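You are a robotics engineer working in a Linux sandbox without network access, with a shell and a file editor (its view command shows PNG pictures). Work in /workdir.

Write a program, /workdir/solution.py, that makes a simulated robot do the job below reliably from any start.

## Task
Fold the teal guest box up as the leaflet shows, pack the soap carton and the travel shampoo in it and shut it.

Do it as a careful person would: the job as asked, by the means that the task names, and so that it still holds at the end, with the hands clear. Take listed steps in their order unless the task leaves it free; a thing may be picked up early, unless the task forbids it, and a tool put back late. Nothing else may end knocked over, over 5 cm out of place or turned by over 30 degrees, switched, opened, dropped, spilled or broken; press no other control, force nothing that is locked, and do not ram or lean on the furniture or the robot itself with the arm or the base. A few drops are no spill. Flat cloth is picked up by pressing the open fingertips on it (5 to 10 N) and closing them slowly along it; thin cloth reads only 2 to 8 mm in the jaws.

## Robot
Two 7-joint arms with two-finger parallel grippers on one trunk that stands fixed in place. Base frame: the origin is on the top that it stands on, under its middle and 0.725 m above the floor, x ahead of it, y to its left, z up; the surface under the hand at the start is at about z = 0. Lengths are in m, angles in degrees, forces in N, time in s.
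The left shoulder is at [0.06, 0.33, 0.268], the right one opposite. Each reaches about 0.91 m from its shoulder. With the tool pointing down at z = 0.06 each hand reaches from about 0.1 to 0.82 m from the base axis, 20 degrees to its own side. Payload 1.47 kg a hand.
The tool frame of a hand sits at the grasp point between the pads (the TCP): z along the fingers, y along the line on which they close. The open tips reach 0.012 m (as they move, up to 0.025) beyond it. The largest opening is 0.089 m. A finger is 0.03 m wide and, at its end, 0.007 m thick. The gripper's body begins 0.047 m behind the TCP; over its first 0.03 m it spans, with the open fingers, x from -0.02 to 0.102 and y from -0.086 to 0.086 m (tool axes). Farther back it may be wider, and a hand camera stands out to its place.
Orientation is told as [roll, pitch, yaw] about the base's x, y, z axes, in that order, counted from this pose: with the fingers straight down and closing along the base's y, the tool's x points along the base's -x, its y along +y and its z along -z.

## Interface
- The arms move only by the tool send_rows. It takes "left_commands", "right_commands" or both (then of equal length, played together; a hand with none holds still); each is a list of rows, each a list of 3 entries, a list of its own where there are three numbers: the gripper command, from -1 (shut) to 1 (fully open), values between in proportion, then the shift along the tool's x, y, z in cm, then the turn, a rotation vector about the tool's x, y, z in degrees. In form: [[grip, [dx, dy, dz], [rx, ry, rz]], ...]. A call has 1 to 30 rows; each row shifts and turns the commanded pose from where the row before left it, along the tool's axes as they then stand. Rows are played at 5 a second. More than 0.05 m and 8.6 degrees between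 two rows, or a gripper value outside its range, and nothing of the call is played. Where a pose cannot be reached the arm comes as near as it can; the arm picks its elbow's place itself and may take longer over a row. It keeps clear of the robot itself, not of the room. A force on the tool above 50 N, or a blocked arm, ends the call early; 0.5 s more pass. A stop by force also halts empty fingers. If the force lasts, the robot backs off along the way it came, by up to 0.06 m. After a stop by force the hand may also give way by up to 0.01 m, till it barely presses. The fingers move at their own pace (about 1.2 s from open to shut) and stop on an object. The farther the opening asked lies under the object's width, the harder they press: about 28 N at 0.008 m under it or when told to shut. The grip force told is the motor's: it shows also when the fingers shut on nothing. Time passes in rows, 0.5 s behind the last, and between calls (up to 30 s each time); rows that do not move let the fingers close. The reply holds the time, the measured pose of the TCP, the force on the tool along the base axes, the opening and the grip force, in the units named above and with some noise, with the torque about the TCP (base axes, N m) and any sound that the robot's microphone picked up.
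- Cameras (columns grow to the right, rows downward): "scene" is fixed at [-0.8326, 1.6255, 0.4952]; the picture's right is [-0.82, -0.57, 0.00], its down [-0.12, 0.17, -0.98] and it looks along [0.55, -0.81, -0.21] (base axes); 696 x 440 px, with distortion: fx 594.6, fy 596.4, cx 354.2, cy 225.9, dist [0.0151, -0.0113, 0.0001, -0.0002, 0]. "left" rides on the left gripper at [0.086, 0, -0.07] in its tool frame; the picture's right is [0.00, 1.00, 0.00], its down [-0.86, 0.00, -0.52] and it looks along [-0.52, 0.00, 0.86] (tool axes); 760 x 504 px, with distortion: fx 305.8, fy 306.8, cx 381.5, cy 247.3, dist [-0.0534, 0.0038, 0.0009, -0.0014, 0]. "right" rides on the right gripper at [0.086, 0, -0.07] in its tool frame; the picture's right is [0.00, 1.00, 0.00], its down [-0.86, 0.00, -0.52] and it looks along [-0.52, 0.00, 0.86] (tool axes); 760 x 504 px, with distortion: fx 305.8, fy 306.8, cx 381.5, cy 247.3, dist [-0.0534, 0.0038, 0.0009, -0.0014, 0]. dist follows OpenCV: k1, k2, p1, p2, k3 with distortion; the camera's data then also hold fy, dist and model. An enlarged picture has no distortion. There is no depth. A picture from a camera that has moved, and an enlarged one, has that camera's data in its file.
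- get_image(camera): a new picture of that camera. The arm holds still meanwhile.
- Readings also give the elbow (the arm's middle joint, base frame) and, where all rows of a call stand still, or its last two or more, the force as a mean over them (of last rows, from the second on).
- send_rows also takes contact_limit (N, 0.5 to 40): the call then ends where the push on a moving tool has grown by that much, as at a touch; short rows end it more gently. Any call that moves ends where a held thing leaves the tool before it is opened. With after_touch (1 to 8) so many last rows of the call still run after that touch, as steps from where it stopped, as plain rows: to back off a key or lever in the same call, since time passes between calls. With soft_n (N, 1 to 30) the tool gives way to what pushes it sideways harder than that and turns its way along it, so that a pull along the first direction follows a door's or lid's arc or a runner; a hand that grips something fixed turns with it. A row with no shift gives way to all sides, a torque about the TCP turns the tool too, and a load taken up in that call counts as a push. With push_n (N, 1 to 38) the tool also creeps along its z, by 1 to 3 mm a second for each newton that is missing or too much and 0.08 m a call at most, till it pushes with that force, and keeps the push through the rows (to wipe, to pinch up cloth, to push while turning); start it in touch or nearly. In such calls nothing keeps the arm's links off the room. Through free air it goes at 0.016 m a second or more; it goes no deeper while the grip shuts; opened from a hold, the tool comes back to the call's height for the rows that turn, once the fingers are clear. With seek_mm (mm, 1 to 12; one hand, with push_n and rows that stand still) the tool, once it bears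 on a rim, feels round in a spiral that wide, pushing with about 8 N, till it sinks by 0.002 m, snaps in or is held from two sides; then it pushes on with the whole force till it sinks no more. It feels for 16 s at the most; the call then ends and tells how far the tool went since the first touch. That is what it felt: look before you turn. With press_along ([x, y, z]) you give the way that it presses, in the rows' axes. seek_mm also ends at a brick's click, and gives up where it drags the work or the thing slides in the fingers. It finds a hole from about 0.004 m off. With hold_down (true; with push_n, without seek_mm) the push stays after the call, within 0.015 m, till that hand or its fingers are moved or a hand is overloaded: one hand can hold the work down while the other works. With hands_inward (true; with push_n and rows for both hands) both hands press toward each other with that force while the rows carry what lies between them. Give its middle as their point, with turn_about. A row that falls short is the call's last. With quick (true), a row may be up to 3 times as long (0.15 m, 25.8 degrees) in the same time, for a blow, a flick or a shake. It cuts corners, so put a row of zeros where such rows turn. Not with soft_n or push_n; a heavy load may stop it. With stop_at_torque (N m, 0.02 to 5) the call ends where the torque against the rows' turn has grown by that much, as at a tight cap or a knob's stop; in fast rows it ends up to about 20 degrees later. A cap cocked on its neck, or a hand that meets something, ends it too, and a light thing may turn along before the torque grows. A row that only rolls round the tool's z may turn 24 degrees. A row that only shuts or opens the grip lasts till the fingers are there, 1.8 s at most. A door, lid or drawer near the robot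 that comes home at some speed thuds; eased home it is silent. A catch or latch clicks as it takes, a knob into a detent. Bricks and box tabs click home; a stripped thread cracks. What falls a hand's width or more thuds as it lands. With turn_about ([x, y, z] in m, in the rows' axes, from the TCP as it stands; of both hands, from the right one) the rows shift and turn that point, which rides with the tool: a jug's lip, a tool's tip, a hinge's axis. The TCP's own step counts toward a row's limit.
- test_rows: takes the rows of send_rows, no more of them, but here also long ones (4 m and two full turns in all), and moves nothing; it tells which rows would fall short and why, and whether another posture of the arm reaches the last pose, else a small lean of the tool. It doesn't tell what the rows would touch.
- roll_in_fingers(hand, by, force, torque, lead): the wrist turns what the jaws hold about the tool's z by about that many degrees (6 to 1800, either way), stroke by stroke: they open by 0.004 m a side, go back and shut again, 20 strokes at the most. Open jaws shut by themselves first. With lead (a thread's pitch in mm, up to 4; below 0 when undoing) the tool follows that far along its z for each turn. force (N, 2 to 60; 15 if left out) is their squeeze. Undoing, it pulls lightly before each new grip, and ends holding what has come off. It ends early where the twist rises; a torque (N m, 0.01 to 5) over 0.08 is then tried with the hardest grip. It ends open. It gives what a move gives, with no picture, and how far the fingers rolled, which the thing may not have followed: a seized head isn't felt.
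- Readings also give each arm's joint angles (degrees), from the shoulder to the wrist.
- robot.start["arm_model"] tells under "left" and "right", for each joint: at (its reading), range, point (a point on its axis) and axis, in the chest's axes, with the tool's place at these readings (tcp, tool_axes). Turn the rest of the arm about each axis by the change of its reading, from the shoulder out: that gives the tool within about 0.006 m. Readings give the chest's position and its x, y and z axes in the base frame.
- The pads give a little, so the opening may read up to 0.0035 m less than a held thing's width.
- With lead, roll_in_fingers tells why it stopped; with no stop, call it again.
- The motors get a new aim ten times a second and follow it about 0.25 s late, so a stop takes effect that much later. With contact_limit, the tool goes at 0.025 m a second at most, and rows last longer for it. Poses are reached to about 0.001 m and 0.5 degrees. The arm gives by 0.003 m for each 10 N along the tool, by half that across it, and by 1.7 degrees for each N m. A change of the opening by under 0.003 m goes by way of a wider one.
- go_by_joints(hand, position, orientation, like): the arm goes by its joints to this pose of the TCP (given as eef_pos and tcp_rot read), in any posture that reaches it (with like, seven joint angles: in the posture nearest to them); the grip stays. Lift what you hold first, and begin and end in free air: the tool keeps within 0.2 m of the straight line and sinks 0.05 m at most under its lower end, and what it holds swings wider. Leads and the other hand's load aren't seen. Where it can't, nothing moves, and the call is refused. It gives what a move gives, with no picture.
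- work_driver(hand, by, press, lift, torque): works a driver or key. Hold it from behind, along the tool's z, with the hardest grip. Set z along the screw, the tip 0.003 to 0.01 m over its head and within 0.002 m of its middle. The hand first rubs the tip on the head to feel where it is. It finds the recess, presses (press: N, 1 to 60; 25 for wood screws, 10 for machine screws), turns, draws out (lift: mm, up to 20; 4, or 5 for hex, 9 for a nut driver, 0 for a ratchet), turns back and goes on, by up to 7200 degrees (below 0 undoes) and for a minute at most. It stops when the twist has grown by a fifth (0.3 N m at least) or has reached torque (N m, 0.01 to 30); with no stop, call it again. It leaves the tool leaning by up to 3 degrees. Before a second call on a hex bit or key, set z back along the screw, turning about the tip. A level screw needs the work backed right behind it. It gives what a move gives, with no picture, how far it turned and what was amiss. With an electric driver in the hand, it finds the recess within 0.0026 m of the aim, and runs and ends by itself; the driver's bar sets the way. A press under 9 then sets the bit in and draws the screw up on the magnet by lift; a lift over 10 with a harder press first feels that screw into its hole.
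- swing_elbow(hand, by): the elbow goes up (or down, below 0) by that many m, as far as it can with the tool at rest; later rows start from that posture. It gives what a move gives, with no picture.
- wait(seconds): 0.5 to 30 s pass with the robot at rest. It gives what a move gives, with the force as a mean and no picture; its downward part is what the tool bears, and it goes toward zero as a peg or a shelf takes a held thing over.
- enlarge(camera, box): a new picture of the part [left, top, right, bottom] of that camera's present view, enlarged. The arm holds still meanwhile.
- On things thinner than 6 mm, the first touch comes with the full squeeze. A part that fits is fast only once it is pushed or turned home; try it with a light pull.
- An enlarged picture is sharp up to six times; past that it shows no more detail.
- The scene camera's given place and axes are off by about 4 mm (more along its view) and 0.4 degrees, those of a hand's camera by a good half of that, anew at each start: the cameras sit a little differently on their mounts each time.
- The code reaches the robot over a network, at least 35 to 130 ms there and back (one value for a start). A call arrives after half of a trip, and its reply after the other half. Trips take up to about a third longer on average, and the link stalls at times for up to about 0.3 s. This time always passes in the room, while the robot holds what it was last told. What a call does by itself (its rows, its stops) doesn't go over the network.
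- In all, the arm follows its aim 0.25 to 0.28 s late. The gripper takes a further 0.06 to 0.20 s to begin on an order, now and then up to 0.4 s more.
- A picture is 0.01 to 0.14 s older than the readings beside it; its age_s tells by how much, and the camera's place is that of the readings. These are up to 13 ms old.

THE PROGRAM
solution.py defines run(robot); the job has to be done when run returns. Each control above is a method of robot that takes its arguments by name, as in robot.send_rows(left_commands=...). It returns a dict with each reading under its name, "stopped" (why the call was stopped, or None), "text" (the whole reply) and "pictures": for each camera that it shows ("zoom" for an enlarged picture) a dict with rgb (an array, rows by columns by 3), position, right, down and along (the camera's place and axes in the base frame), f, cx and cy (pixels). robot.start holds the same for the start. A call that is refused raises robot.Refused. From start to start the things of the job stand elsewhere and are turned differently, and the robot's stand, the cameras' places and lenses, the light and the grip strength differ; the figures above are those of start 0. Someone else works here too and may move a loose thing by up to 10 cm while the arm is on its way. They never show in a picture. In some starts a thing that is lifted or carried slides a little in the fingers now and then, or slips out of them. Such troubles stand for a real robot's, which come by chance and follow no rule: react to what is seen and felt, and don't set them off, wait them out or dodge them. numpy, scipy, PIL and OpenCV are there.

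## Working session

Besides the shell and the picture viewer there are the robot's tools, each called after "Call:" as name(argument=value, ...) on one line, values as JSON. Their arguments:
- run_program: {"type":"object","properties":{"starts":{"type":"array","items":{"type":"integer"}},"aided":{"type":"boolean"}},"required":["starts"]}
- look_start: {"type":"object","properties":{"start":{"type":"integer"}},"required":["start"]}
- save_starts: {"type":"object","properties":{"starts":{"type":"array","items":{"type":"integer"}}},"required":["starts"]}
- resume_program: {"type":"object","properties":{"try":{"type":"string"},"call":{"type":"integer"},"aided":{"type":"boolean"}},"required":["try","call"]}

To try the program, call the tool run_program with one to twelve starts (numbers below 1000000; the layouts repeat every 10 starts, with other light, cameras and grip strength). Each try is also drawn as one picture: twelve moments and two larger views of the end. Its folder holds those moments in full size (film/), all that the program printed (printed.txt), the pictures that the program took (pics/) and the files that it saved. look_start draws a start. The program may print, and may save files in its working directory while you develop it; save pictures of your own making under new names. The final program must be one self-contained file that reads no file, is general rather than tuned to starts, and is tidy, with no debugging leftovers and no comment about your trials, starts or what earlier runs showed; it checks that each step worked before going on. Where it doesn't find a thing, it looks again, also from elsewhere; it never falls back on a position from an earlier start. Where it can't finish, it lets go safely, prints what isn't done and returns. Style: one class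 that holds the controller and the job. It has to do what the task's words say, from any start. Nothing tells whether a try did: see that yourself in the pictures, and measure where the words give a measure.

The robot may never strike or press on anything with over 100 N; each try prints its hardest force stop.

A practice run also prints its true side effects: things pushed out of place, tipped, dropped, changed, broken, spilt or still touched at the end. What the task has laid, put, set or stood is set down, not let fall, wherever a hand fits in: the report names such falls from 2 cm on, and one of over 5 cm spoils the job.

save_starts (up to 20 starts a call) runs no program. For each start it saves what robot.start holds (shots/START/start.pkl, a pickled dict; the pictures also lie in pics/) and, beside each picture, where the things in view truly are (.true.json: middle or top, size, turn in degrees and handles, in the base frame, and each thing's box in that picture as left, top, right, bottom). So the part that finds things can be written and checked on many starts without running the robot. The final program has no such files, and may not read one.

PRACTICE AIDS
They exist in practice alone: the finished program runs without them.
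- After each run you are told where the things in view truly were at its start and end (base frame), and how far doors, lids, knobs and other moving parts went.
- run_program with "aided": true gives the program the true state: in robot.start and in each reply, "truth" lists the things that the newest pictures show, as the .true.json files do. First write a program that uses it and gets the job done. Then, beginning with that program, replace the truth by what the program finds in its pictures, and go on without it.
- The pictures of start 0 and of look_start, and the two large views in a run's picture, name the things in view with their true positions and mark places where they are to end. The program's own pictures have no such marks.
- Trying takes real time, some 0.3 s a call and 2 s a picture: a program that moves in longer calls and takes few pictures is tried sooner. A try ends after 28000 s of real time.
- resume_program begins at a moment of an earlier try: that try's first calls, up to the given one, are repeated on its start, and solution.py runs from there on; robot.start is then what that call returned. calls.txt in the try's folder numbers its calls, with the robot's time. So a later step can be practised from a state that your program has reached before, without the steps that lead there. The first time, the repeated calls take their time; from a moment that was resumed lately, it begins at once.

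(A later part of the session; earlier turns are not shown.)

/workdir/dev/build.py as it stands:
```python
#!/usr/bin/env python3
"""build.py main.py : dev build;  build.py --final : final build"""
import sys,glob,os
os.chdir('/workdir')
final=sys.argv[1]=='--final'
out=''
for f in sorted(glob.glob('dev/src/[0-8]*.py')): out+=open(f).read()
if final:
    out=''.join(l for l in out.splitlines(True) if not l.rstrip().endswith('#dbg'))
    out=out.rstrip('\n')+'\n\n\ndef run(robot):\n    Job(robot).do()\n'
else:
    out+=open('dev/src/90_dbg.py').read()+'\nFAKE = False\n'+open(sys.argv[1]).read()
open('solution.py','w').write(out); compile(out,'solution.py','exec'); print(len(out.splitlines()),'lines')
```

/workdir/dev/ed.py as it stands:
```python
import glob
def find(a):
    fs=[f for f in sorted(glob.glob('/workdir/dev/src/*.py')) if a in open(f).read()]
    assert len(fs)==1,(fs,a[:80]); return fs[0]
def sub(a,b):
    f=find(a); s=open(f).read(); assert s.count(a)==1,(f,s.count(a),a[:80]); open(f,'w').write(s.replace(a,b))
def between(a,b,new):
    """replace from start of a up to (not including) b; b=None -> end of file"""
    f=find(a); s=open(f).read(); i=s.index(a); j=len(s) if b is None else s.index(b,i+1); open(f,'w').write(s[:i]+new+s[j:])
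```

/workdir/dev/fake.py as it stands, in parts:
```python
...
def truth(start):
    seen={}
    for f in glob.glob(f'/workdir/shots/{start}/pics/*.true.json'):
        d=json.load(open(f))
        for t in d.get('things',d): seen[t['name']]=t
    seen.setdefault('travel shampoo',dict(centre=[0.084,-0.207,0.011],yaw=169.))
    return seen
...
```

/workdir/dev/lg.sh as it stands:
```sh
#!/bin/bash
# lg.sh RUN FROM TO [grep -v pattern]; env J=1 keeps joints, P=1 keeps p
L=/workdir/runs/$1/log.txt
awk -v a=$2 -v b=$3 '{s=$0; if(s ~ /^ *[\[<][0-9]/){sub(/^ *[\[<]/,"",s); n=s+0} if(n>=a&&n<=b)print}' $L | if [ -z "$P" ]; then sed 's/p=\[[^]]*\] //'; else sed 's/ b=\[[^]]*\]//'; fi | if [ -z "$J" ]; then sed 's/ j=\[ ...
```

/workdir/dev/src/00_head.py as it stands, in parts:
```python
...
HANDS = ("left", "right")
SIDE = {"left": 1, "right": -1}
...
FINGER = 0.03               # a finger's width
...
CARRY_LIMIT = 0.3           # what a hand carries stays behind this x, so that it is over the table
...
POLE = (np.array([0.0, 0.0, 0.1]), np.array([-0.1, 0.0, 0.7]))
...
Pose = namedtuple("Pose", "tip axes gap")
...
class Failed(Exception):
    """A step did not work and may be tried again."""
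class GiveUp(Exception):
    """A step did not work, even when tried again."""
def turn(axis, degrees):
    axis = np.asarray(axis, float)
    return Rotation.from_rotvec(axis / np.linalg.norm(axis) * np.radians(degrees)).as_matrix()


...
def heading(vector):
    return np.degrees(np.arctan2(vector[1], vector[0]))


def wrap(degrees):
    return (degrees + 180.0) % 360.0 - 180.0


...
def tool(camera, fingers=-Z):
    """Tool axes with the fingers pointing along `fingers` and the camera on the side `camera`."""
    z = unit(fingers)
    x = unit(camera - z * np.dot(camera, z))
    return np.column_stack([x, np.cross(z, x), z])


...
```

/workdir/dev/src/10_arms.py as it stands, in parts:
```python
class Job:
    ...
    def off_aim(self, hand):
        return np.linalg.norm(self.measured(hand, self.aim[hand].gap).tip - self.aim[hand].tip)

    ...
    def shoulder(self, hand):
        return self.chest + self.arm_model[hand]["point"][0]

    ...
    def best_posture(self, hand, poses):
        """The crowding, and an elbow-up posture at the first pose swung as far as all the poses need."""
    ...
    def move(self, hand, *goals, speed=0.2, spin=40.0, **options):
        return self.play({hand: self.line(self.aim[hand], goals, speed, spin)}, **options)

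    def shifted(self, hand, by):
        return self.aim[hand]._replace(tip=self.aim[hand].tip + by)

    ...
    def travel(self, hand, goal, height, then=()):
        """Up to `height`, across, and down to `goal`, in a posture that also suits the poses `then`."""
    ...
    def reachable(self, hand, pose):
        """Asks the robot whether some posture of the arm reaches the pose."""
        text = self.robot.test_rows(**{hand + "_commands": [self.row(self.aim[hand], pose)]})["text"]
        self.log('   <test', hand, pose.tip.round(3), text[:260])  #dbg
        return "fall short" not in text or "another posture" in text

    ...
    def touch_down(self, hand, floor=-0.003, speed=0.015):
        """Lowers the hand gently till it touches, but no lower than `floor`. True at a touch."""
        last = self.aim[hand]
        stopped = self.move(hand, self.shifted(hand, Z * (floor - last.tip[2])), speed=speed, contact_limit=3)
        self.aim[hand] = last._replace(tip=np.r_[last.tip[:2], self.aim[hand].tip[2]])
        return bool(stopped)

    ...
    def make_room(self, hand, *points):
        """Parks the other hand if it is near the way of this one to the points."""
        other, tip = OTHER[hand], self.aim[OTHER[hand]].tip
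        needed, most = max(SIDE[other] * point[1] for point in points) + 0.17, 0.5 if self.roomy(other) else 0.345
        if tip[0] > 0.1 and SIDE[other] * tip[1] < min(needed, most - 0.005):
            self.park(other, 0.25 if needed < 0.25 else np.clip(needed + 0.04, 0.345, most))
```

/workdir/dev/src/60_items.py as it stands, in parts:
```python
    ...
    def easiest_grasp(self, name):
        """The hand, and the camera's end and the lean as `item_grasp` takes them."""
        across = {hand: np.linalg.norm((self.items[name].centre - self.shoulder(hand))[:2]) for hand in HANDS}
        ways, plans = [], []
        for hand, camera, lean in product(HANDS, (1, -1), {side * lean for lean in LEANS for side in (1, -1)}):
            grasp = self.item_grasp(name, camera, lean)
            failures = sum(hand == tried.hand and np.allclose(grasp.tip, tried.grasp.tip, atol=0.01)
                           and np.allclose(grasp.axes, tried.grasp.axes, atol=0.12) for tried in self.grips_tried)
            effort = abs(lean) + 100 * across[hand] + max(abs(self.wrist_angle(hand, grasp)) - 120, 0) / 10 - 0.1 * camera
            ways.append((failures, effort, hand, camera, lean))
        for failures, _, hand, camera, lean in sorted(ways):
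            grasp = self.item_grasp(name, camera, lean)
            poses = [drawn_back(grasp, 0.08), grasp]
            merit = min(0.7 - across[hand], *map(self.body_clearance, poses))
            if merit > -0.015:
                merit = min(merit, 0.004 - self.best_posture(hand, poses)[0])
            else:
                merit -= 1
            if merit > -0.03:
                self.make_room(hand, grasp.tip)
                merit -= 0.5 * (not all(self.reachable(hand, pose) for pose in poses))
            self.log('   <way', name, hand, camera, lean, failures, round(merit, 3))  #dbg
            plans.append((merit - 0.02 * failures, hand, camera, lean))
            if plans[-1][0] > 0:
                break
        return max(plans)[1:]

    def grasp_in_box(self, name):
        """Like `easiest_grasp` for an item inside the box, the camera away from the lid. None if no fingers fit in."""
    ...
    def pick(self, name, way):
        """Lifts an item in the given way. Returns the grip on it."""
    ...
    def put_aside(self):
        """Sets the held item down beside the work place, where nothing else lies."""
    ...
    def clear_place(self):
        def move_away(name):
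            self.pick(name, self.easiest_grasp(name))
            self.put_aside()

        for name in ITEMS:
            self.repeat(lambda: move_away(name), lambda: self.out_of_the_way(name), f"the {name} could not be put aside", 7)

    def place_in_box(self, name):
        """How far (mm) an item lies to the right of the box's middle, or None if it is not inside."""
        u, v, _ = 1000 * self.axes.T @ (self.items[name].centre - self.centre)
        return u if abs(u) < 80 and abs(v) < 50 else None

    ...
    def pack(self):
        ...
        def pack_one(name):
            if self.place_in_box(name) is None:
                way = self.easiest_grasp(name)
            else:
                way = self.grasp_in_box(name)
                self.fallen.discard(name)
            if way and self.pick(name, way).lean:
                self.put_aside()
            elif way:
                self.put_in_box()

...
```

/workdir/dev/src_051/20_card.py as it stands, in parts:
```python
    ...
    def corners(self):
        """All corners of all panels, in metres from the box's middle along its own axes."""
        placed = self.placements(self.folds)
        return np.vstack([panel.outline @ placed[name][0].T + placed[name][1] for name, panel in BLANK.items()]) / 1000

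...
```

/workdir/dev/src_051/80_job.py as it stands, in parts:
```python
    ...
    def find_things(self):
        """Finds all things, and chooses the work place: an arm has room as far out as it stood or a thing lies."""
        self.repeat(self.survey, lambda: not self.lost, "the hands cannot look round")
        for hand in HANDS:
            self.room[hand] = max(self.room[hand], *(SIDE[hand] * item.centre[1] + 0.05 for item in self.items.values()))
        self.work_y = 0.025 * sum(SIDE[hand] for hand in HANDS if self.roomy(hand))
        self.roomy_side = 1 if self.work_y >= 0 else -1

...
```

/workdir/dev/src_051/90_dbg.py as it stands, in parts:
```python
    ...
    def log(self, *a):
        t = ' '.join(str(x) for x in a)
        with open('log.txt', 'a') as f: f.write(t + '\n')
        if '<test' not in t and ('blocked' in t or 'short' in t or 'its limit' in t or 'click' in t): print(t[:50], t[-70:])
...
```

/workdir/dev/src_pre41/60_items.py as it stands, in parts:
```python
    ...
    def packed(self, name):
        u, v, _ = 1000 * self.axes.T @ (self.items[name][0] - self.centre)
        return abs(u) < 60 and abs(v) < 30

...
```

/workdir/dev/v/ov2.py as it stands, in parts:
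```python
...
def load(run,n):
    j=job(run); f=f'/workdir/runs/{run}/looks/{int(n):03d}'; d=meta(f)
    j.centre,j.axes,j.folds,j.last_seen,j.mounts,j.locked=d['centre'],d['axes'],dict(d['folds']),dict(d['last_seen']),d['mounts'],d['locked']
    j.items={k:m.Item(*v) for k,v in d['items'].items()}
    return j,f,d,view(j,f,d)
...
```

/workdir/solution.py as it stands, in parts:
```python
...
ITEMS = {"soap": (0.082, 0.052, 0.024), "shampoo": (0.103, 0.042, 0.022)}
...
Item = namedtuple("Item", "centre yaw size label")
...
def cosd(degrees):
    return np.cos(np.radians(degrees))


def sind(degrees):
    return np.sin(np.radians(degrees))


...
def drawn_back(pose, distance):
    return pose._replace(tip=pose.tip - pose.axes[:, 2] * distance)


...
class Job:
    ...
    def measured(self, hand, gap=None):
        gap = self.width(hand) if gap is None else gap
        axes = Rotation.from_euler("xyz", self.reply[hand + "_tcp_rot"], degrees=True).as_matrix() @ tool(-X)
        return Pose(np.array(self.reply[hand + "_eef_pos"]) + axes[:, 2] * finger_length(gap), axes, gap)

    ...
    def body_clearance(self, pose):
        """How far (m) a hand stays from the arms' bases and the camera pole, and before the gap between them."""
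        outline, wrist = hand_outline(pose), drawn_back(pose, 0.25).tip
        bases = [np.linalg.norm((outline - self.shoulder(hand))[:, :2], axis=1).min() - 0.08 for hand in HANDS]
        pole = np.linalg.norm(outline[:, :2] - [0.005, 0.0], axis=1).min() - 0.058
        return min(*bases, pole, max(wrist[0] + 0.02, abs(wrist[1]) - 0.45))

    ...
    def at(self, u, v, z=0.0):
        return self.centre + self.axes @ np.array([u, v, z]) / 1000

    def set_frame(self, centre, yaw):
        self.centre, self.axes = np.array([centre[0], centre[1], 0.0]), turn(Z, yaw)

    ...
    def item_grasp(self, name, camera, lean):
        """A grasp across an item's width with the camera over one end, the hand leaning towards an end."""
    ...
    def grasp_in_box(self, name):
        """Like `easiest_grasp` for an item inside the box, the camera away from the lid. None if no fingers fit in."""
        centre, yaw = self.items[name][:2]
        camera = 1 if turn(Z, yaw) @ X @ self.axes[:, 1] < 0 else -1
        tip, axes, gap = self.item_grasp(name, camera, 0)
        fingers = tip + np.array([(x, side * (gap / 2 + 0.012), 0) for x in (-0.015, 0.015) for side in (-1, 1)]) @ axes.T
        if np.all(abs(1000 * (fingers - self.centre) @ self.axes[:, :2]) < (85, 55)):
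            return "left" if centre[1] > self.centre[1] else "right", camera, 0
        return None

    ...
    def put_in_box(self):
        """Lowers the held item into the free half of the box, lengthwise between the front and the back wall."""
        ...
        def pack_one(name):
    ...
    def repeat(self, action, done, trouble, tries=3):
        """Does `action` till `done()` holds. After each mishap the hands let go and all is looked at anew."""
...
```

```bash
cd /workdir/dev; cp -r src src_052; grep -n "dbg" src/60_items.py; python3 - <<'EOF'
from ed import *
sub('''        """The hand, and the camera's end and the lean as `item_grasp` takes them."""''',
    '''        """The hand, and the camera's end and the lean as `item_grasp` takes them. None if the place is too tight."""''')
sub('''        return max(plans)[1:]

    def grasp_in_box''','''        least = 0.0 if any(way[0] for way in ways) else -0.03
        return max(plans)[1:] if max(plans)[0] > least else None

    def way_out(self, name):
        """A shift that takes an item away from the arms' bases, the camera pole and the box's walls."""
        centre = self.items[name].centre
        posts = np.array([*map(self.shoulder, HANDS), POLE[0]])[:, :2]
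        walls = (self.centre + self.corners() @ self.axes.T)[self.corners()[:, 2] > 0.015, :2]

        def merit(shift):
            x, y, _ = centre + shift
            free = [np.linalg.norm((centre + share * shift)[:2] - np.r_[posts, walls], axis=1).min() for share in (0.3, 1)]
            beyond = max(0.0, x + 0.04 - CARRY_LIMIT, *(SIDE[hand] * y + 0.08 - self.room[hand] for hand in HANDS))
            return sum(free) + 0.6 * shift[0] - 3 * beyond

        return max((turn(Z, bearing) @ X * 0.1 for bearing in range(-90, 91, 15)), key=merit)

    def pulling_pose(self, name, shift):
        """The hand, and its pose with the lower edge of the shut fingertips on an item's top, to pull it by `shift`."""
        centre, _, (_, _, height), _ = self.items[name]
        ways, plans = [], []
        for lean, bearing, camera in product((10, 30, 45, 60), range(-90, 91, 15), (1, -1)):
            toward = turn(Z, bearing) @ X
            axes = turn(np.cross(Z, toward), lean) @ tool(camera * toward)
            pose = Pose(centre + Z * height / 2 + 0.1 * shift - camera * axes[:, 0] * FINGER / 2, axes, 0.0)
            poses = [pose._replace(tip=pose.tip + share * shift + Z * up) for share, up in ((1, 0.06), (0, 0.015), (0, 0), (1, 0))]
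            room = min(0.02, *map(self.body_clearance, poses))
            for hand in HANDS * (lean < 50 or camera < 0):
                across = np.linalg.norm((centre - self.shoulder(hand))[:2])
                effort = 0.1 * lean + 0.05 * abs(wrap(bearing - heading(shift))) + 20 * across - 1000 * room
                ways.append((effort, min(room, 0.7 - across), hand, poses))
        for _, room, hand, poses in sorted(ways, key=lambda way: way[0])[:80]:
            merit = min(room, 0.004 - self.best_posture(hand, poses)[0])
            if merit > -0.015:
                self.make_room(hand, poses[0].tip, poses[2].tip)
                merit -= 0.5 * (not all(self.reachable(hand, pose) for pose in poses[:3]))
            plans.append((merit, hand, poses))
            if merit > 0:
                break
        merit, hand, poses = max(plans, key=lambda plan: plan[0])
        self.log(f'   <pull {name} {hand} {shift.round(3)} merit {merit:.3f} of {len(plans)} fingers {poses[0].axes[:, 2].round(2)} cam {poses[0].axes[:, 0].round(2)}')  #dbg
        if merit < -0.03:
            raise GiveUp(f"no hand can get at the {name}")
        return hand, poses

    def pull_out(self, name):
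        """Draws an item that no grasp fits round into the open."""
        self.lost.add(name)
        shift = self.way_out(name)
        hand, (outside, above, *stroke) = self.pulling_pose(name, shift)
        self.make_room(hand, outside.tip, above.tip)
        self.travel(hand, outside, 0.1, then=[above, *stroke])
        self.move(hand, above, speed=0.06, contact_limit=10)
        if self.off_aim(hand) > 0.006 or np.linalg.norm(self.aim[hand].tip - above.tip) > 0.006:
            self.move(hand, outside, speed=0.06)
            raise Failed(f"the {hand} hand does not get over the {name}")
        if self.touch_down(hand, floor=stroke[0].tip[2] - 0.008):
            self.move(hand, self.shifted(hand, -Z * 0.002), self.shifted(hand, shift - Z * 0.002), speed=0.025)
        self.move(hand, self.shifted(hand, Z * 0.015), outside, speed=0.06)
        self.unsure = True

    def grasp_in_box''')
sub('''            self.pick(name, self.easiest_grasp(name))
            self.put_aside()
''','''            way = self.easiest_grasp(name)
            if way:
                self.pick(name, way)
                self.put_aside()
            else:
                self.pull_out(name)
''')
sub('''            if self.place_in_box(name) is None:
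                way = self.easiest_grasp(name)
            else:
''','''            if self.place_in_box(name) is None:
                way = self.easiest_grasp(name) or self.pull_out(name)
            else:
''')
EOF
cat > /workdir/dev/p_pull.py <<'EOF'
import os, re, sys, traceback
PEEK = set()
def run(robot):
    j = Job(robot)
    j.room = {'left': 0.73, 'right': 0.43}
    try:
        j.find_things(); print(j.items)
        j.clear_place(); print(j.items)
    except Exception as e:
        j.log(traceback.format_exc()); print('CRASH', j.robot.n, repr(e))
    print(*[l for l in open('log.txt') if '<pull' in l or 'pull_out' in l or '<pick' in l[:10]])
EOF
cd /workdir; python3 dev/build.py dev/p_pull.py
```

```text
34:            self.log('   <way', name, hand, camera, lean, failures, round(merit, 3))  #dbg
55:        self.log('   <pick', name, hand, camera, lean)  #dbg
2160 lines
```

Call:
resume_program(try="052_start2074", call=32, aided=true)

```text
start 2074: the program ran to its end; ended at 144 s after 99 calls; force stops 0; side effects: none; picture: runs/054_start2074/film.png
truly, at the start (base frame, m): teal guest box middle [0.18, 0.03, 0.001], turned 27.0 degrees; soap carton middle [0.208, 0.438, 0.012], turned -126.0 degrees; teal guest box inside top [0.178, 0.033, 0.002], turned 27.0 degrees; teal guest box right front ear middle [0.32, 0.004, 0.001], turned to -0.0 degrees (shut 90.0, open 0.0); teal guest box right inner wall middle [0.342, 0.111, 0.001], turned to 0.0 degrees (shut 90.0, open 0.0); teal guest box right wall top middle [0.315, 0.098, 0.001], turned to 0.0 degrees (shut 90.0, open 0.0); teal guest box right outer wall middle [0.287, 0.084, 0.001], turned to -0.0 degrees (shut 90.0, open 0.0); leaflet middle [0.454,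 0.299, 0.133], turned -80.0 degrees; teal guest box front wall middle [0.219, -0.048, 0.001], turned to 0.0 degrees (shut 90.0, open 0.0); teal guest box right back ear middle [0.243, 0.158, 0.001], turned to 0.0 degrees (shut 90.0, open 0.0)
truly, at the end (base frame, m): teal guest box middle [0.18, 0.03, 0.001], turned 27.0 degrees; soap carton middle [0.208, 0.438, 0.012], turned -126.0 degrees; teal guest box inside top [0.178, 0.033, 0.002], turned 27.0 degrees; travel shampoo middle [0.06, 0.587, 0.011], turned 90.0 degrees; teal guest box left front ear middle [0.116, -0.098, 0.001], turned to -0.0 degrees (shut 90.0, open 0.0); teal guest box front wall middle [0.219, -0.048, 0.001], turned to 0.0 degrees (shut 90.0, open 0.0); teal guest box tuck flap middle [0.064, 0.259, 0.001], turned to -0.0 degrees (shut 90.0, open 0.0); teal guest box right front ear middle [0.32, 0.004, 0.001], turned to -0.0 degrees (shut 90.0, open 0.0); teal guest box right lid wing middle [0.194, 0.234, 0.001], turned to 0.0 degrees (shut 90.0, open 0.0); teal guest box left outer wall middle [0.073, -0.024, 0.001], turned to -0.0 degrees (shut 90.0, open 0.0); teal guest box left wall top middle [0.045, -0.038, 0.001], turned to 0.0 degrees (shut 90.0, open 0.0); teal guest box lid middle [0.102, 0.185, 0.001], turned to -0.0 degrees (shut 90.0, open 0.0); teal guest box left inner wall middle [0.017, -0.052, 0.001], turned to 0.0 degrees (shut 90.0, open 0.0); teal guest box right outer wall middle [0.287, 0.084, 0.001], turned to -0.0 degrees (shut 90.0, open 0.0)
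truly, parts that move: teal guest box right front ear turns from 90 (shut) to 0 (open) degrees: -0 at the start, -0 to -0 on the way, -0 at the end; teal guest box right inner wall turns from 90 (shut) to 0 (open) degrees: 0 at the start, 0 to 0 on the way, 0 at the end; teal guest box right wall top turns from 90 (shut) to 0 (open) degrees: 0 at the start, 0 to 0 on the way, 0 at the end; teal guest box right outer wall turns from 90 (shut) to 0 (open) degrees: -0 at the start, -0 to -0 on the way, -0 at the end; teal guest box front wall turns from 90 (shut) to 0 (open) degrees: 0 at the start, 0 to 0 on the way, 0 at the end; teal guest box right back ear turns from 90 (shut) to 0 (open) degrees: 0 at the start, 0 to 0 on the way, 0 at the end; teal guest box right lid wing turns from 90 (shut) to 0 (open) degrees: 0 at the start, 0 to 0 on the way, 0 at the end; teal guest box back wall turns from 90 (shut) to 0 (open) degrees: -0 at the start, -0 to -0 on the way, -0 at the end
{'shampoo': Item(centre=array([ 0.0159, -0.1769,  0.011 ]), yaw=np.float64(170.74001234404943), size=(0.103, 0.042, 0.022), label=1), 'soap': Item(centre=array([0.204 , 0.4397, 0.012 ]), yaw=np.float64(234.31126448676753), size=(0.082, 0.052, 0.024), label=1)}
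{'shampoo': Item(centre=array([0.0591, 0.5863, 0.011 ]), yaw=np.float64(89.98214178370415), size=(0.103, 0.042, 0.022), label=1), 'soap': Item(centre=array([0.204 , 0.4397, 0.012 ]), yaw=np.float64(234.31126448676753), size=(0.082, 0.052, 0.024), label=1)}
   <pull shampoo right [0.097 0.026 0.   ] merit 0.020 of 23 fingers [-0.61 -0.35 -0.71] cam [ 0.61  0.35 -0.71]
 [59 71s] travel<pull_out<move_away r p=[ 0.29  -0.345  0.12 ] b=[ -72.5 -384.1  120.4] e=[-0.3 -0.3  0.4]/0 F=[-0.1, 0.5, 0.2] w=0.1 j=[ -4 -47   0 169   0  58  -4] 
 [60 73s] by_joints<travel<pull_out r p=[ 0.29 -0.2   0.12] b=[  -5.9 -255.   119.6] e=[-0.1 -1.3 -0.4]/0 F=[0.0, 0.5, -0.6] w=0.1 j=[  2 -14  23 144   9  72   4] 
 [61 76s] by_joints<travel<pull_out r p=[ 0.113 -0.154  0.1  ] b=[-142.4 -133.1  100. ] e=[ 0.2  0.1 -0. ]/0 F=[-0.6, 0.0, -0.7] w=0.1 j=[ 53  -6  -2 148  15  81  13] 
 [62 77s] travel<pull_out<move_away r p=[ 0.113 -0.154  0.093] b=[-142.6 -133.1   92.6] e=[-0. -0. -0.]/0 F=[0.0, -0.3, 0.1] w=0.1 j=[ 53  -5  -1 148  15  80  13] 
 [63 82s] pull_out<move_away<repeat r p=[ 0.017 -0.179  0.048] b=[-240.  -112.    48.3] e=[0.3 0.3 0.7]/0 F=[-0.1, 0.1, 0.0] w=0.1 j=[ 60 -10   6 164  28  68  15] 
 [64 84s] touch_down<pull_out<move_away r p=[ 0.017 -0.179  0.032] b=[-239.1 -111.9   32.4] e=[1.1 0.8 7.8]/0 F=[1.3, -1.0, 0.3] w=0.1 j=[ 60  -6   7 164  29  64  14] row 7 (right hand): touch
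 [65 89s] pull_out<move_away<repeat r p=[ 0.112 -0.154  0.032] b=[-143.1 -132.9   32.3] e=[-0.5 -0.1  2. ]/0 F=[-1.9, 0.1, 4.2] w=0.1 j=[ 52   5   0 150  17  69  10] 
 [66 91s] pull_out<move_away<repeat r p=[ 0.113 -0.154  0.093] b=[-142.4 -133.5   92.8] e=[ 0.3 -0.3  0.2]/0 F=[0.3, 1.0, 0.3] w=0.1 j=[ 51  -5   0 148  15  80  13] 
    <pick shampoo left 1 0
```

```bash
cd /workdir; python3 dev/build.py --final; P=1 W=200 dev/lg.sh 054_start2074 12 99 "<test" | grep -v "<item\|<route" | cut -c1-190 | tail -62 | head -50; grep "<item shampoo" runs/054_start2074/log.txt | awk '{print $3,$4,$5,$6}' | uniq | tail -22 | tr '\n' ';'
```

```text
2035 lines
59 travel<pull_out<move_away r p=[0.29 -0.345 0.12] e=[-0.3 -0.3 0.4]/0 F=[-0.1,0.5,0.2] w=0.1 
60 by_joints<travel<pull_out r p=[0.29 -0.2 0.12] e=[-0.1 -1.3 -0.4]/0 F=[0.0,0.5,-0.6] w=0.1 
61 by_joints<travel<pull_out r p=[0.113 -0.154 0.1] e=[0.2 0.1 -0.]/0 F=[-0.6,0.0,-0.7] w=0.1 
62 travel<pull_out<move_away r p=[0.113 -0.154 0.093] e=[-0. -0. -0.]/0 F=[0.0,-0.3,0.1] w=0.1 
63 pull_out<move_away r p=[0.017 -0.179 0.048] e=[0.3 0.3 0.7]/0 F=[-0.1,0.1,0.0] w=0.1 
64 touch_down<pull_out<move_away r p=[0.017 -0.179 0.032] e=[1.1 0.8 7.8]/0 F=[1.3,-1.0,0.3] w=0.1 row 7 (right hand): touch
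65 pull_out<move_away r p=[0.112 -0.154 0.032] e=[-0.5 -0.1 2.]/0 F=[-1.9,0.1,4.2] w=0.1 
66 pull_out<move_away r p=[0.113 -0.154 0.093] e=[0.3 -0.3 0.2]/0 F=[0.3,1.0,0.3] w=0.1 
67 rise<hands_off r p=[0.113 -0.153 0.1] e=[0.1 0.8 0.]/0 F=[-0.4,0.0,-1.5] w=0.1 
68 travel<survey l p=[0.301 0.159 0.24] e=[1.3 -0.6 0.1]/0 F=[-0.3,0.3,-0.5] w=88.7 
69 travel<survey r p=[0.114 -0.154 0.1] e=[0.6 0.5 0.2]/0 F=[0.5,-0.3,0.7] w=88.7 
70 by_joints<travel<survey r p=[0.224 -0.121 0.173] e=[0.5 0.2 0.3]/0 F=[-0.5,0.6,0.2] w=88.7 
71 by_joints<travel<survey r p=[0.301 -0.16 0.241] e=[1. -0.1 0.5]/0 F=[0.3,-0.7,0.6] w=88.7 
 <72> survey: box=[0.18,0.03,0.001] yaw=27.0 tilt=0
 <73> survey: box=[0.18,0.03,0.001] yaw=27.0 tilt=0
74 travel<survey l p=[0.289 0.139 0.209] e=[-0.6 -0.7 -1.4]/0 F=[0.6,0.0,0.0] w=88.7 
75 by_joints<travel<survey r p=[0.29 -0.14 0.24] e=[-0. -0.2 0.1]/0 F=[0.5,-0.1,0.5] w=88.7 
76 travel<survey r p=[0.291 -0.14 0.209] e=[0.6 0.5 -1.]/0 F=[0.5,0.5,-0.2] w=88.7 
 <77> survey: box=[0.18,0.03,0.001] yaw=27.0 tilt=0
 <78> survey: box=[0.18,0.03,0.001] yaw=27.0 tilt=0
 (78) survey err -0.8 0.0 0.1 soap:[-4 2] shampoo:[1 0] 
 <way shampoo right 1 0 0 -0.148
 <way shampoo right -1 0 0 -0.148
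 <way shampoo right 1 -15 0 -0.029
 <way shampoo right 1 15 0 -1.145
 <way shampoo right -1 -15 0 -0.029
 <way shampoo right -1 15 0 -1.145
83 by_joints<travel<park r p=[0.29 -0.345 0.12] e=[-0.4 0.3 -0.3]/0 F=[0.3,0.1,-0.6] w=88.8 
 <way shampoo left 1 0 0 0.027
 <pick shampoo left 1 0
86 travel<pick<move_away l p=[0.137 -0.11 0.116] e=[0.5 -0.6 0.7]/0 F=[0.6,-0.1,1.5] w=68.0 
87 travel<pick<move_away l p=[0.112 -0.151 0.092] e=[0.7 0.2 1.3]/0 F=[-0.8,-0.3,-0.4] w=68.0 
 <88> check_item<pick: box=[0.18,0.03,0.001] yaw=27.0 tilt=0
89 pick<move_away l p=[0.109 -0.151 0.057] e=[-0.7 -0.1 1.]/0 F=[-0.2,-0.1,-0.3] w=68.0 
90 pick<move_away l p=[0.111 -0.151 0.012] e=[0.8 -0.4 1.3]/0 F=[0.4,-0.8,-0.1] w=68.0 
91 set_gap<pick<move_away l p=[0.111 -0.151 0.012] e=[0.8 -0.4 1.1]/0 F=[-0.2,0.3,0.8] w=42.0 
92 pick<move_away l p=[0.11 -0.151 0.062] e=[0.4 0.1 1.2]/0 F=[0.6,-0.8,-1.3] w=42.0 
93 by_joints<travel<bring_over l p=[0.211 0.112 0.071] e=[-0.3 0.2 -0.2]/0 F=[0.3,0.1,-1.1] w=42.0 
94 by_joints<travel<bring_over l p=[0.059 0.585 0.061] e=[-0.8 0.5 -0.3]/0 F=[-0.3,0.0,-1.5] w=42.0 
95 touch_down<put_aside<move_away l p=[0.06 0.585 0.012] e=[-0.3 0.4 5.]/0 F=[-0.1,0.1,0.1] w=42.0 row 11 (left hand): touch
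96 set_gap<release<put_aside l p=[0.059 0.584 0.012] e=[-0.7 -0.7 0.2]/0 F=[0.6,-0.4,-0.3] w=47.9 
97 rise<release<put_aside l p=[0.059 0.584 0.098] e=[-1.1 -1.5 -1.6]/0 F=[-0.4,0.5,0.1] w=47.9 
98 by_joints<true_up<rise l p=[0.06 0.585 0.1] e=[0.3 -0.1 0.]/0 F=[-0.4,1.1,1.3] w=47.9 
 <99> release: box=[0.18,0.03,0.001] yaw=27.0 tilt=0
 (99) REJ 9/17(16) err -0.4 -0.3 -0.6 {'shampoo'}
[ 0.016 -0.177 170.74;[ 0.018 -0.177 172.092];[ 0.033 -0.215 49.421];[ 0.042 -0.144 294.481];[ 0.111 -0.151 170.623];[ 0.113 -0.151 171.73;[ 0.134 -0.194 59.689];[ 0.14 -0.116 289.74;[ -0.02 -0.017 162.682];[ -0.09 -0.158 172.;[ 0.11 -0.151 170.581];[ 0.11 -0.151 170.627];[ 0.107 -0.134 192.299];[ 0.054 -0.184 73.767];[ 0.11 -0.151 170.54;[ 0.11 -0.15 171.216];[ 0.059 0.586 89.949];[ 0.059 0.586 89.078];[ 0.064 0.589 95.836];[ 0.064 0.588 95.875];[ 0.059 0.586 89.982];[ 0.059 0.586 89.03;
```

```bash
cd /workdir; nproc; cat > dev/map_pull.py <<'EOF'
import sys, types, pickle, json, glob, numpy as np, time
from multiprocessing import Pool
sys.path.insert(0,'/workdir/dev')
from fake import truth
m=types.ModuleType('sol'); exec(compile(open('/workdir/solution.py').read(),'solution.py','exec'),m.__dict__)
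def job(start):
    r=types.SimpleNamespace(start=pickle.load(open(f'/workdir/shots/{start}/start.pkl','rb')))
    j=m.Job(r); T=truth(start); j.set_frame(T['teal guest box']['centre'],T['teal guest box']['yaw'])
    for k,n in (('soap','soap carton'),('shampoo','travel shampoo')):
        j.items[k]=m.Item(np.array(T[n]['centre']),T[n]['yaw'],m.ITEMS[k],1)
    for h in m.HANDS: j.room[h]=max(j.room[h],*(m.SIDE[h]*i.centre[1]+0.05 for i in j.items.values()))
    j.make_room=lambda *a:None
    j.reachable=lambda h,p: j.body_clearance(p)>-0.007
    return j
def case(a):
    start,name,seed=a; j=job(start); it=j.items[name]; rng=np.random.default_rng(seed+100*start)
    while seed:
        c=it.centre+m.turn(m.Z,rng.uniform(0,360))@m.X*rng.uniform(0.05,0.1); yaw=it.yaw+rng.uniform(-12,12)
        P=c+np.array([(x*it.size[0],y*it.size[1],0) for x in (-.5,0,.5) for y in (-.5,0,.5)])@m.turn(m.Z,yaw).T
        if min(np.linalg.norm(P[:,:2]-[0.06,s*0.33],axis=1).min() for s in (1,-1))>0.07 and np.linalg.norm(P[:,:2],axis=1).min()>0.05 and c[0]>-0.03:
            j.items[name]=it._replace(centre=c,yaw=yaw); break
    out=[]; c0=j.items[name].centre.round(3); t0=time.process_time()
    for _ in range(4):
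        way=j.easiest_grasp(name)
        if way:
            g=j.item_grasp(name,*way[1:]); ps=[m.drawn_back(g,0.08),g]
            mer=min(min(map(j.body_clearance,ps)),0.004-j.best_posture(way[0],ps)[0])
            out.append(f'G{way[0][0]}{way[2]}'+(f'({mer:.3f})' if mer<0 else '')); break
        sh=j.way_out(name)
        try: h,ps=j.pulling_pose(name,sh)
        except m.GiveUp: out.append('GIVEUP'); break
        mer=min(min(map(j.body_clearance,ps)),0.004-j.best_posture(h,ps)[0])
        out.append(f'P{h[0]}{m.heading(sh):.0f}'+(f'({mer:.3f})' if mer<0 else '')); j.items[name]=j.items[name]._replace(centre=j.items[name].centre+sh)
    return start,name,seed,c0[:2].tolist(),round(j.items[name].yaw),' '.join(out),round(time.process_time()-t0,1),{h:round(v,2) for h,v in j.room.items()}
if __name__=='__main__':
    N=int(sys.argv[1])
    with Pool(4) as p: R=p.map(case,[(s,n,k) for s in range(10) for n in m.ITEMS for k in range(N)],chunksize=4)
    print('natural:',[f'{r[0]}{r[1][:2]}:{r[5]}' for r in R if r[2]==0])
    bad=[r for r in R if r[2] and ('P' in r[5] or '(' in r[5] or 'GIVE' in r[5])]
    print(len(bad),'of',len(R), 'pulls',sum('P' in r[5] for r in R))
    for r in bad: print(r[0],r[1][:2],r[3],r[4],r[5],r[6])
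EOF
OMP_NUM_THREADS=1 timeout 500 python3 dev/map_pull.py 21
```

```text
2
natural: ['0so:Gl0', '0sh:Gr0', '1so:Gl0', '1sh:Gl0', '2so:Gr-15', '2sh:Gl30', '3so:Gr0', '3sh:Gr0', '4so:Gl-15', '4sh:Gr-52', '5so:Gr0', '5sh:Gl-30', '6so:Gl30', '6sh:Gr-15', '7so:Gr30', '7sh:Gl-15', '8so:Gl15', '8sh:Gr30', '9so:Gl0', '9sh:Gl0']
19 of 420 pulls 6
2 sh [0.075, 0.437] -4 Gl62(-0.002) 0.3
3 so [0.101, 0.086] 112 Gr15(-0.001) 0.3
3 so [0.011, 0.207] 93 Gr-15(-0.003) 0.2
3 so [0.04, 0.109] 104 Gr0(-0.003) 0.2
3 so [0.031, 0.15] 101 Pl0 Gl-15 0.8
4 sh [-0.003, -0.237] 178 Pr45 Gl0 0.4
5 sh [0.044, 0.141] 88 Gr0(-0.000) 0.1
6 so [0.125, 0.199] 42 Gl62(-0.005) 0.4
6 so [0.084, 0.204] 32 Pl-30 Gl15 0.3
6 so [0.095, 0.194] 32 Pl-30 Gl15 0.5
7 so [0.11, -0.223] 111 Gl15(-0.002) 0.1
7 so [0.167, -0.321] 101 Gr-62(-0.006) 0.2
7 so [0.14, -0.259] 111 Pr30 Gr0 0.2
8 sh [0.138, -0.4] 56 Gr-62(-0.002) 0.2
8 sh [0.142, -0.372] 54 Pr-15 Gr15 0.3
9 so [0.005, -0.163] -85 Gl0(-0.004) 0.1
9 so [-0.026, -0.095] -86 Gl15(-0.002) 0.1
9 so [-0.025, -0.126] -94 Gl0(-0.005) 0.2
9 so [0.066, -0.198] -77 Gl-15(-0.003) 0.1
```

```bash
cd /workdir; for d in runs/04[1-9]_start*; do grep -q "slipped" $d/printed.txt 2>/dev/null && { echo -n "${d#runs/}: "; grep -E "left the tool|heard: thud" $d/log.txt | grep -E "pick|bring_over|put_in|put_aside" | sed 's/ b=\[[^]]*\]//; s/ j=\[[^]]*\]//; s/e=\[[^]]*\][^ ]*//; s/F=\[[^]]*\]//' | cut -c1-130 | head -2 | tr '\n' ' '; echo; }; done; grep -h "Looking again" runs/04[6-9]_start*/printed.txt runs/05[12]_start*/printed.txt | sort | uniq -c | sort -rn
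```

```text
041_start105: 
041_start107: [313 521s] rise<travel<bring_over l p=[0.25  0.408 0.056]   w=32.0 row 1 (left hand): the held thing left the tool 
043_start203: [55 66s] by_joints<travel<bring_over l p=[0.289 0.345 0.061]   w=41.7 ft hand): the held thing left the tool 
043_start208: [28 38s] travel<bring_over<put_aside l p=[0.26  0.277 0.06 ]   w=41.8 row 7 (left hand): the held thing left the tool 
046_start400: [28 38s] travel<bring_over<put_aside r p=[ 0.288 -0.325  0.06 ]   w=31.4 row 15 (right hand): the held thing left the tool 
046_start401: 
046_start417: 
048_start500: [346 612s] by_joints<travel<bring_over r p=[ 0.341 -0.206  0.101]   w=32.1 ght hand): the held thing left the tool heard: thud 
048_start506: [297 534s] by_joints<travel<bring_over l p=[0.29  0.113 0.1  ]   w=42.0 ft hand): the held thing left the tool [344 592s] travel<bring_over<put_aside r p=[ 0.108 -0.528  0.059]   w=31.9 row 3 (right hand): the held thing left the tool 
049_start603: [368 630s] by_joints<travel<bring_over r p=[ 0.3   -0.231  0.1  ]   w=32.3 ght hand): the held thing left the tool 
049_start607: 
     11 Looking again: the right arm did not get where it was sent.
     10 Looking again: a finger came down on the shampoo.
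      8 Looking again: the fingers did not take the soap squarely.
      7 Looking again: the shampoo has slipped from the fingers.
      6 Looking again: the fingers did not take the shampoo squarely.
      4 Looking again: the soap has slipped from the fingers.
      4 Looking again: the right arm finds no way.
      4 Looking again: the left arm finds no way.
      3 Looking again: the shampoo is not where it was.
      3 Looking again: the right hand does not reach the shampoo.
      3 Looking again: the box does not look as it should.
      2 Looking again: a finger came down on the soap.
      1 Looking again: the shampoo is not to be seen where it was.
      1 Looking again: the left arm did not get where it was sent.
```

```bash
cd /workdir; cat dev/e_drop.py; for d in runs/050_start*; do python3 - $d <<'EOF'
import sys,glob,pickle,numpy as np
d=sys.argv[1]; out=[]
for f in sorted(glob.glob(d+'/looks/*.pkl')):
    p=pickle.load(open(f,'rb'))
    if p['tag'].startswith('overview') and len(p['locked'])==2:
        for t in p['truth']:
            if t['name'] in('soap carton','travel shampoo'):
                l=1000*p['axes'].T@(np.array(t['centre'])-p['centre']); out.append(f"{t['name'][:2]} {l.round().astype(int).tolist()} {(t['yaw']-np.degrees(np.arctan2(p['axes'][1,0],p['axes'][0,0])))%180:.0f}")
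        out.append(f[-7:-4]); break
print(d[5:],*out, '|', open(d+'/printed.txt').read().strip().splitlines()[-1][:50])
EOF
done; sed -n '/def pack/,$p' dev/src/60_items.py
```

```text
import os, re, sys, traceback
PEEK = set()
class Hooked(Job):
    def bring_over(self, pose, height):
        name, hand = self.held[:2]
        if not FAKE and sys._getframe(1).f_code.co_name == 'put_in_box' and name not in self.dropped:
            self.dropped.add(name)
            off = self.rng.choice([0, 0, 0, 0.015, 0.025, 0.045] if name == 'soap' else [0, 0, 0.02, 0.04, 0.075])
            yaw = off * self.rng.uniform(-500, 500)
            self.log('   <FORCED DROP', name, hand, off, round(yaw)); print('forced', name, hand, off, round(yaw))
            Job.bring_over(self, pose._replace(tip=pose.tip + SIDE[hand] * Y * off, axes=turn(Z, yaw) @ pose.axes), height)
            gap = self.aim[hand].gap
            self.set_gap(hand, gap + 0.016); self.set_gap(hand, gap)
        Job.bring_over(self, pose, height)
def run(robot):
    j = Hooked(robot); j.dropped = set()
    j.rng = np.random.default_rng(int(robot.start['pictures']['scene']['rgb'].sum()) % 100000)
    try: j.do()
    except Exception as e:
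        j.log(traceback.format_exc()); print('CRASH', j.robot.n, repr(e))
050_start700 so [28, 0, 14] 90 tr [-55, 2, 13] 92 386 | The box is folded, packed and shut.
050_start701 so [28, 0, 14] 90 tr [-29, 1, 13] 106 402 | The box is folded, packed and shut.
050_start702 so [-30, 2, 14] 90 tr [47, 1, 13] 91 492 | The box is folded, packed and shut.
050_start703 so [-30, 1, 14] 89 tr [34, -1, 13] 93 448 | The box is folded, packed and shut.
050_start704 so [33, 0, 14] 90 tr [-35, -1, 13] 90 417 | The box is folded, packed and shut.
050_start705 so [-28, -1, 14] 90 tr [34, 4, 13] 88 481 | The box is folded, packed and shut.
050_start706 so [57, 17, 14] 90 tr [-34, 1, 13] 90 381 | The box is folded, packed and shut.
050_start707 so [-33, 2, 14] 89 tr [34, 0, 13] 90 378 | The box is folded, packed and shut.
050_start708 so [46, -1, 14] 99 tr [-33, 1, 13] 91 406 | The box is folded, packed and shut.
050_start709 | Stopped: the shampoo is nowhere to be seen. Not do
050_start710 so [58, 7, 14] 92 tr [-34, -1, 13] 90 417 | The box is folded, packed and shut.
050_start714 so [46, 1, 14] 97 tr [-58, 6, 23] 97 383 | The box is folded, packed and shut.
    def pack(self):
        """Packs both items. One that has fallen into the box is taken up again and laid down properly."""
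        def pack_one(name):
            if self.place_in_box(name) is None:
                way = self.easiest_grasp(name) or self.pull_out(name)
            else:
                way = self.grasp_in_box(name)
                self.fallen.discard(name)
            if way and self.pick(name, way).lean:
                self.put_aside()
            elif way:
                self.put_in_box()

        for name in ITEMS:
            self.repeat(lambda: pack_one(name), lambda: self.place_in_box(name) is not None and name not in self.fallen,
                        f"the {name} could not be packed", tries=9)
            self.packed[name] = self.place_in_box(name)
```

```bash
cd /workdir/dev; python3 - <<'EOF'
from ed import *
between('    def pulling_pose(self, name, shift):','    def grasp_in_box','''    def pulling_poses(self, name, shift, axes):
        """Shut fingers clear of an item, just over it, with their lower edge on its top, and after a pull by `shift`."""
        centre, _, (_, _, height), _ = self.items[name]
        tip = centre + Z * height / 2 + 0.1 * shift + np.sign(axes[2, 0]) * axes[:, 0] * FINGER / 2
        return [Pose(tip + share * shift + Z * up, axes, 0.0) for share, up in ((1, 0.06), (0, 0.015), (0, 0), (1, 0))]

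    def pull(self, name, hand, poses):
        """Slides an item with shut fingertips pressed on its top."""
        outside, above, first, last = poses
        self.lost |= {name, "box"}
        self.make_room(hand, outside.tip, above.tip)
        self.travel(hand, outside, 0.1, then=[above, first, last])
        self.move(hand, above, speed=0.06, contact_limit=10)
        if np.linalg.norm(self.measured(hand).tip - above.tip) > 0.006:
            self.move(hand, outside, speed=0.06)
            raise Failed(f"the {hand} hand does not get over the {name}")
        if self.touch_down(hand, floor=first.tip[2] - 0.008):
            self.move(hand, *(self.shifted(hand, pose.tip - first.tip - Z * 0.002) for pose in (first, last)), speed=0.025)
        self.move(hand, self.shifted(hand, Z * 0.015), outside, speed=0.06)
        self.unsure = True

    def pull_into_the_open(self, name):
        """For an item that no grasp fits round: the hand leans whichever way keeps it clear of the robot."""
        centre, shift, ways, plans = self.items[name].centre, self.way_out(name), [], []
        for hand, bearing, (lean, camera) in product(HANDS, range(-90, 91, 15), [*product((10, 30, 45), (1, -1)), (60, -1)]):
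            toward, across = turn(Z, bearing) @ X, np.linalg.norm((centre - self.shoulder(hand))[:2])
            poses = self.pulling_poses(name, shift, turn(np.cross(Z, toward), lean) @ tool(camera * toward))
            room = min(0.02, 0.7 - across, *map(self.body_clearance, poses))
            ways.append((0.1 * lean + 0.05 * abs(wrap(bearing - heading(shift))) + 20 * across - 1000 * room, room, hand, poses))
        for _, room, hand, poses in sorted(ways, key=lambda way: way[0])[:80]:
            merit = min(room, 0.004 - self.best_posture(hand, poses)[0])
            if merit > -0.03:
                self.make_room(hand, poses[0].tip, poses[1].tip)
                merit -= 0.5 * (not all(self.reachable(hand, pose) for pose in poses[:3]))
            plans.append((merit, hand, poses))
            if merit > 0:
                break
        merit, hand, poses = max(plans, key=lambda plan: plan[0])
        self.log(f'   <pull {name} {hand} {shift.round(3)} merit {merit:.3f} of {len(plans)} fingers {poses[0].axes[:, 2].round(2)} cam {poses[0].axes[:, 0].round(2)}')  #dbg
        if merit <= -0.03:
            raise GiveUp(f"no hand can get at the {name}")
        self.pull(name, hand, poses)

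    def in_the_wings_way(self, name):
        """By how much (mm) an item inside the box reaches into the room that the lid's wings need by the side walls."""
        _, yaw, (length, width, _), _ = self.items[name]
        turned = yaw - heading(self.axes[:, 0])
        return abs(self.place_in_box(name)) + 500 * (length * abs(cosd(turned)) + width * abs(sind(turned))) - 70

    def pull_from_the_wall(self, name):
        centre, u = self.items[name].centre, self.place_in_box(name)
        shift = self.at(u - np.sign(u) * (self.in_the_wings_way(name) + 12), 1.5, 1000 * centre[2]) - centre
        self.pull(name, self.nearer_hand(name), self.pulling_poses(name, shift, tool(-self.axes[:, 1])))

    def nearer_hand(self, name):
        return "left" if self.items[name].centre[1] > self.centre[1] else "right"

''')
sub('''            return "left" if centre[1] > self.centre[1] else "right", camera, 0
''','''            return self.nearer_hand(name), camera, 0
''')
sub('''        centre, yaw = self.items[name][:2]
        camera = 1 if turn(Z, yaw) @ X @ self.axes[:, 1] < 0 else -1''','''        camera = 1 if turn(Z, self.items[name].yaw) @ X @ self.axes[:, 1] < 0 else -1''')
sub('''                self.pull_out(name)
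''','''                self.pull_into_the_open(name)
''')
between('''        def pack_one(name):''',None,'''        def pack_one(name):
            way = None
            if self.place_in_box(name) is None:
                way = self.easiest_grasp(name)
                if not way:
                    self.pull_into_the_open(name)
            elif self.in_the_wings_way(name) > 0:
                self.pull_from_the_wall(name)
            else:
                way = self.grasp_in_box(name)
                self.fallen.discard(name)
            if way and self.pick(name, way).lean:
                self.put_aside()
            elif way:
                self.put_in_box()

        def lies_well(name):
            return self.place_in_box(name) is not None and name not in self.fallen and self.in_the_wings_way(name) <= 0

        for name in ITEMS:
            self.repeat(lambda: pack_one(name), lambda: lies_well(name), f"the {name} could not be packed", tries=9)
            self.packed[name] = self.place_in_box(name)

''')
EOF
cd /workdir; python3 dev/build.py --final; cp solution.py /tmp/final_now.py; for s in 706 710 700; do echo $s; grep -n -E "FORCED|survey err|<pick" runs/050_start$s/log.txt | tail -7 | cut -c1-100; done; sed -n '/def find_box/,/def doubt/p' solution.py
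```

```text
2054 lines
706
466:[343 598s] set_gap<pick<pack_one r p=[ 0.291 -0.344  0.01 ] b=[-315.5  -26.5   10.4] e=[ 0.1 -0.
468:   <FORCED DROP shampoo right 0.0 0
498:   (362) survey err 0.8 0.1 0.1  soap:[0 1] shampoo:[-1  0] 
499:   <pick shampoo right 1 0
500:[363 629s] travel<pick<pack_one r p=[ 0.28  -0.061  0.091] b=[-32.6   3.1  90.8] e=[ 0.8  0.8 -0
501:   <364> check_item<pick: box=[0.285, -0.029, 0.001] yaw=86.0 tilt=0 BW=89 FW=85 LBE=90 LFE=90 L
510:[367 635s] set_gap<pick<pack_one r p=[ 0.278 -0.061  0.011] b=[-33.1   4.2  10.7] e=[-0.3  0.  -
710
470:[368 647s] set_gap<pick<pack_one r p=[ 0.288 -0.346  0.011] b=[-366.6    1.9   11. ] e=[ 0.1 -0.
472:   <FORCED DROP shampoo right 0.0 0
509:   (394) survey err -1.0 0.4 0.1  soap:[-2 -1] shampoo:[-1 -1] 
510:   <pick shampoo right 1 0
514:[398 692s] travel<pick<pack_one r p=[ 0.284 -0.012  0.089] b=[-33.5   0.   88.9] e=[ 0.4  1.7 -2
515:   <399> check_item<pick: box=[0.284, 0.022, 0.001] yaw=91.0 tilt=0 BW=89 FW=84 LBE=90 LFE=90 LI
524:[402 698s] set_gap<pick<pack_one r p=[ 0.282 -0.012  0.01 ] b=[-33.3   2.3   9.9] e=[-1.   1.  -
700
460:[355 639s] travel<pick<pack_one r p=[ 0.291 -0.14   0.216] b=[-165.7    0.1  216.1] e=[ 0.6 -0.1
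462:[356 644s] by_joints<travel<pick r p=[ 0.29  -0.343  0.1  ] b=[-369.1   -3.2  100.2] e=[ 0.1 -0.
463:[357 645s] travel<pick<pack_one r p=[ 0.29  -0.344  0.091] b=[-369.6   -2.9   90.6] e=[-0.2 -0.7
464:   <358> check_item<pick: box=[0.294, 0.027, 0.001] yaw=89.0 tilt=0 BW=88 FW=85 LIW=91 LOW=90 LW
473:[361 652s] set_gap<pick<pack_one r p=[ 0.29  -0.344  0.011] b=[-369.1   -2.9   10.6] e=[-0.6 -0.
475:   <FORCED DROP shampoo right 0.02 2
506:   (381) survey err -0.7 0.2 -0.2  soap:[-2 -1] shampoo:[-1 -1] 
    def find_box(self, views):
        """Looks for the box everywhere and in every state. The flat blank also shows how the cameras sit."""
        everywhere = [np.array([x, y, yaw]) for x in (0.1, 0.2, 0.3) for y in np.arange(-0.3, 0.31, 0.075)
                      for yaw in range(-180, 180, 20)]
        expected, options = (self.centre, self.axes, self.folds, self.mounts), []
        if self.centre is None:
            self.search_box(views, everywhere, 6)
            found, looked_for = self.fit_box(views, [0.02, 0.02, 10] + [0.001] * len(NAMES), 1.0)
            options.append((found / max(looked_for, 100), self.centre, self.axes, self.folds, self.mounts))
        else:
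            for starts in ([self.place()], everywhere):
                for folds in (expected[2], self.last_seen):
                    self.centre, self.axes, self.folds, self.mounts = *expected[:2], folds, expected[3]
                    self.search_box(views, starts, 4)
                    for _ in range(2):
                        self.scan_folds(views, folds)
                        self.search_box(views, [self.place()], 1)
                    found, looked_for = self.fit_box(views, [0.005, 0.005, 3] + [2 * self.doubt(name) for name in NAMES], 0.2)
                    options.append((found / max(looked_for, 100), self.centre, self.axes, self.folds, expected[3]))
                if max(option[0] for option in options) > 0.8:
                    break
        share, *best = max(options, key=lambda option: option[0])
        self.centre, self.axes, self.folds, self.mounts = best if share > GOOD_FIT else expected
        if share > GOOD_FIT:
            self.last_seen = dict(self.folds)
        return share > GOOD_FIT

    def doubt(self, name):
```

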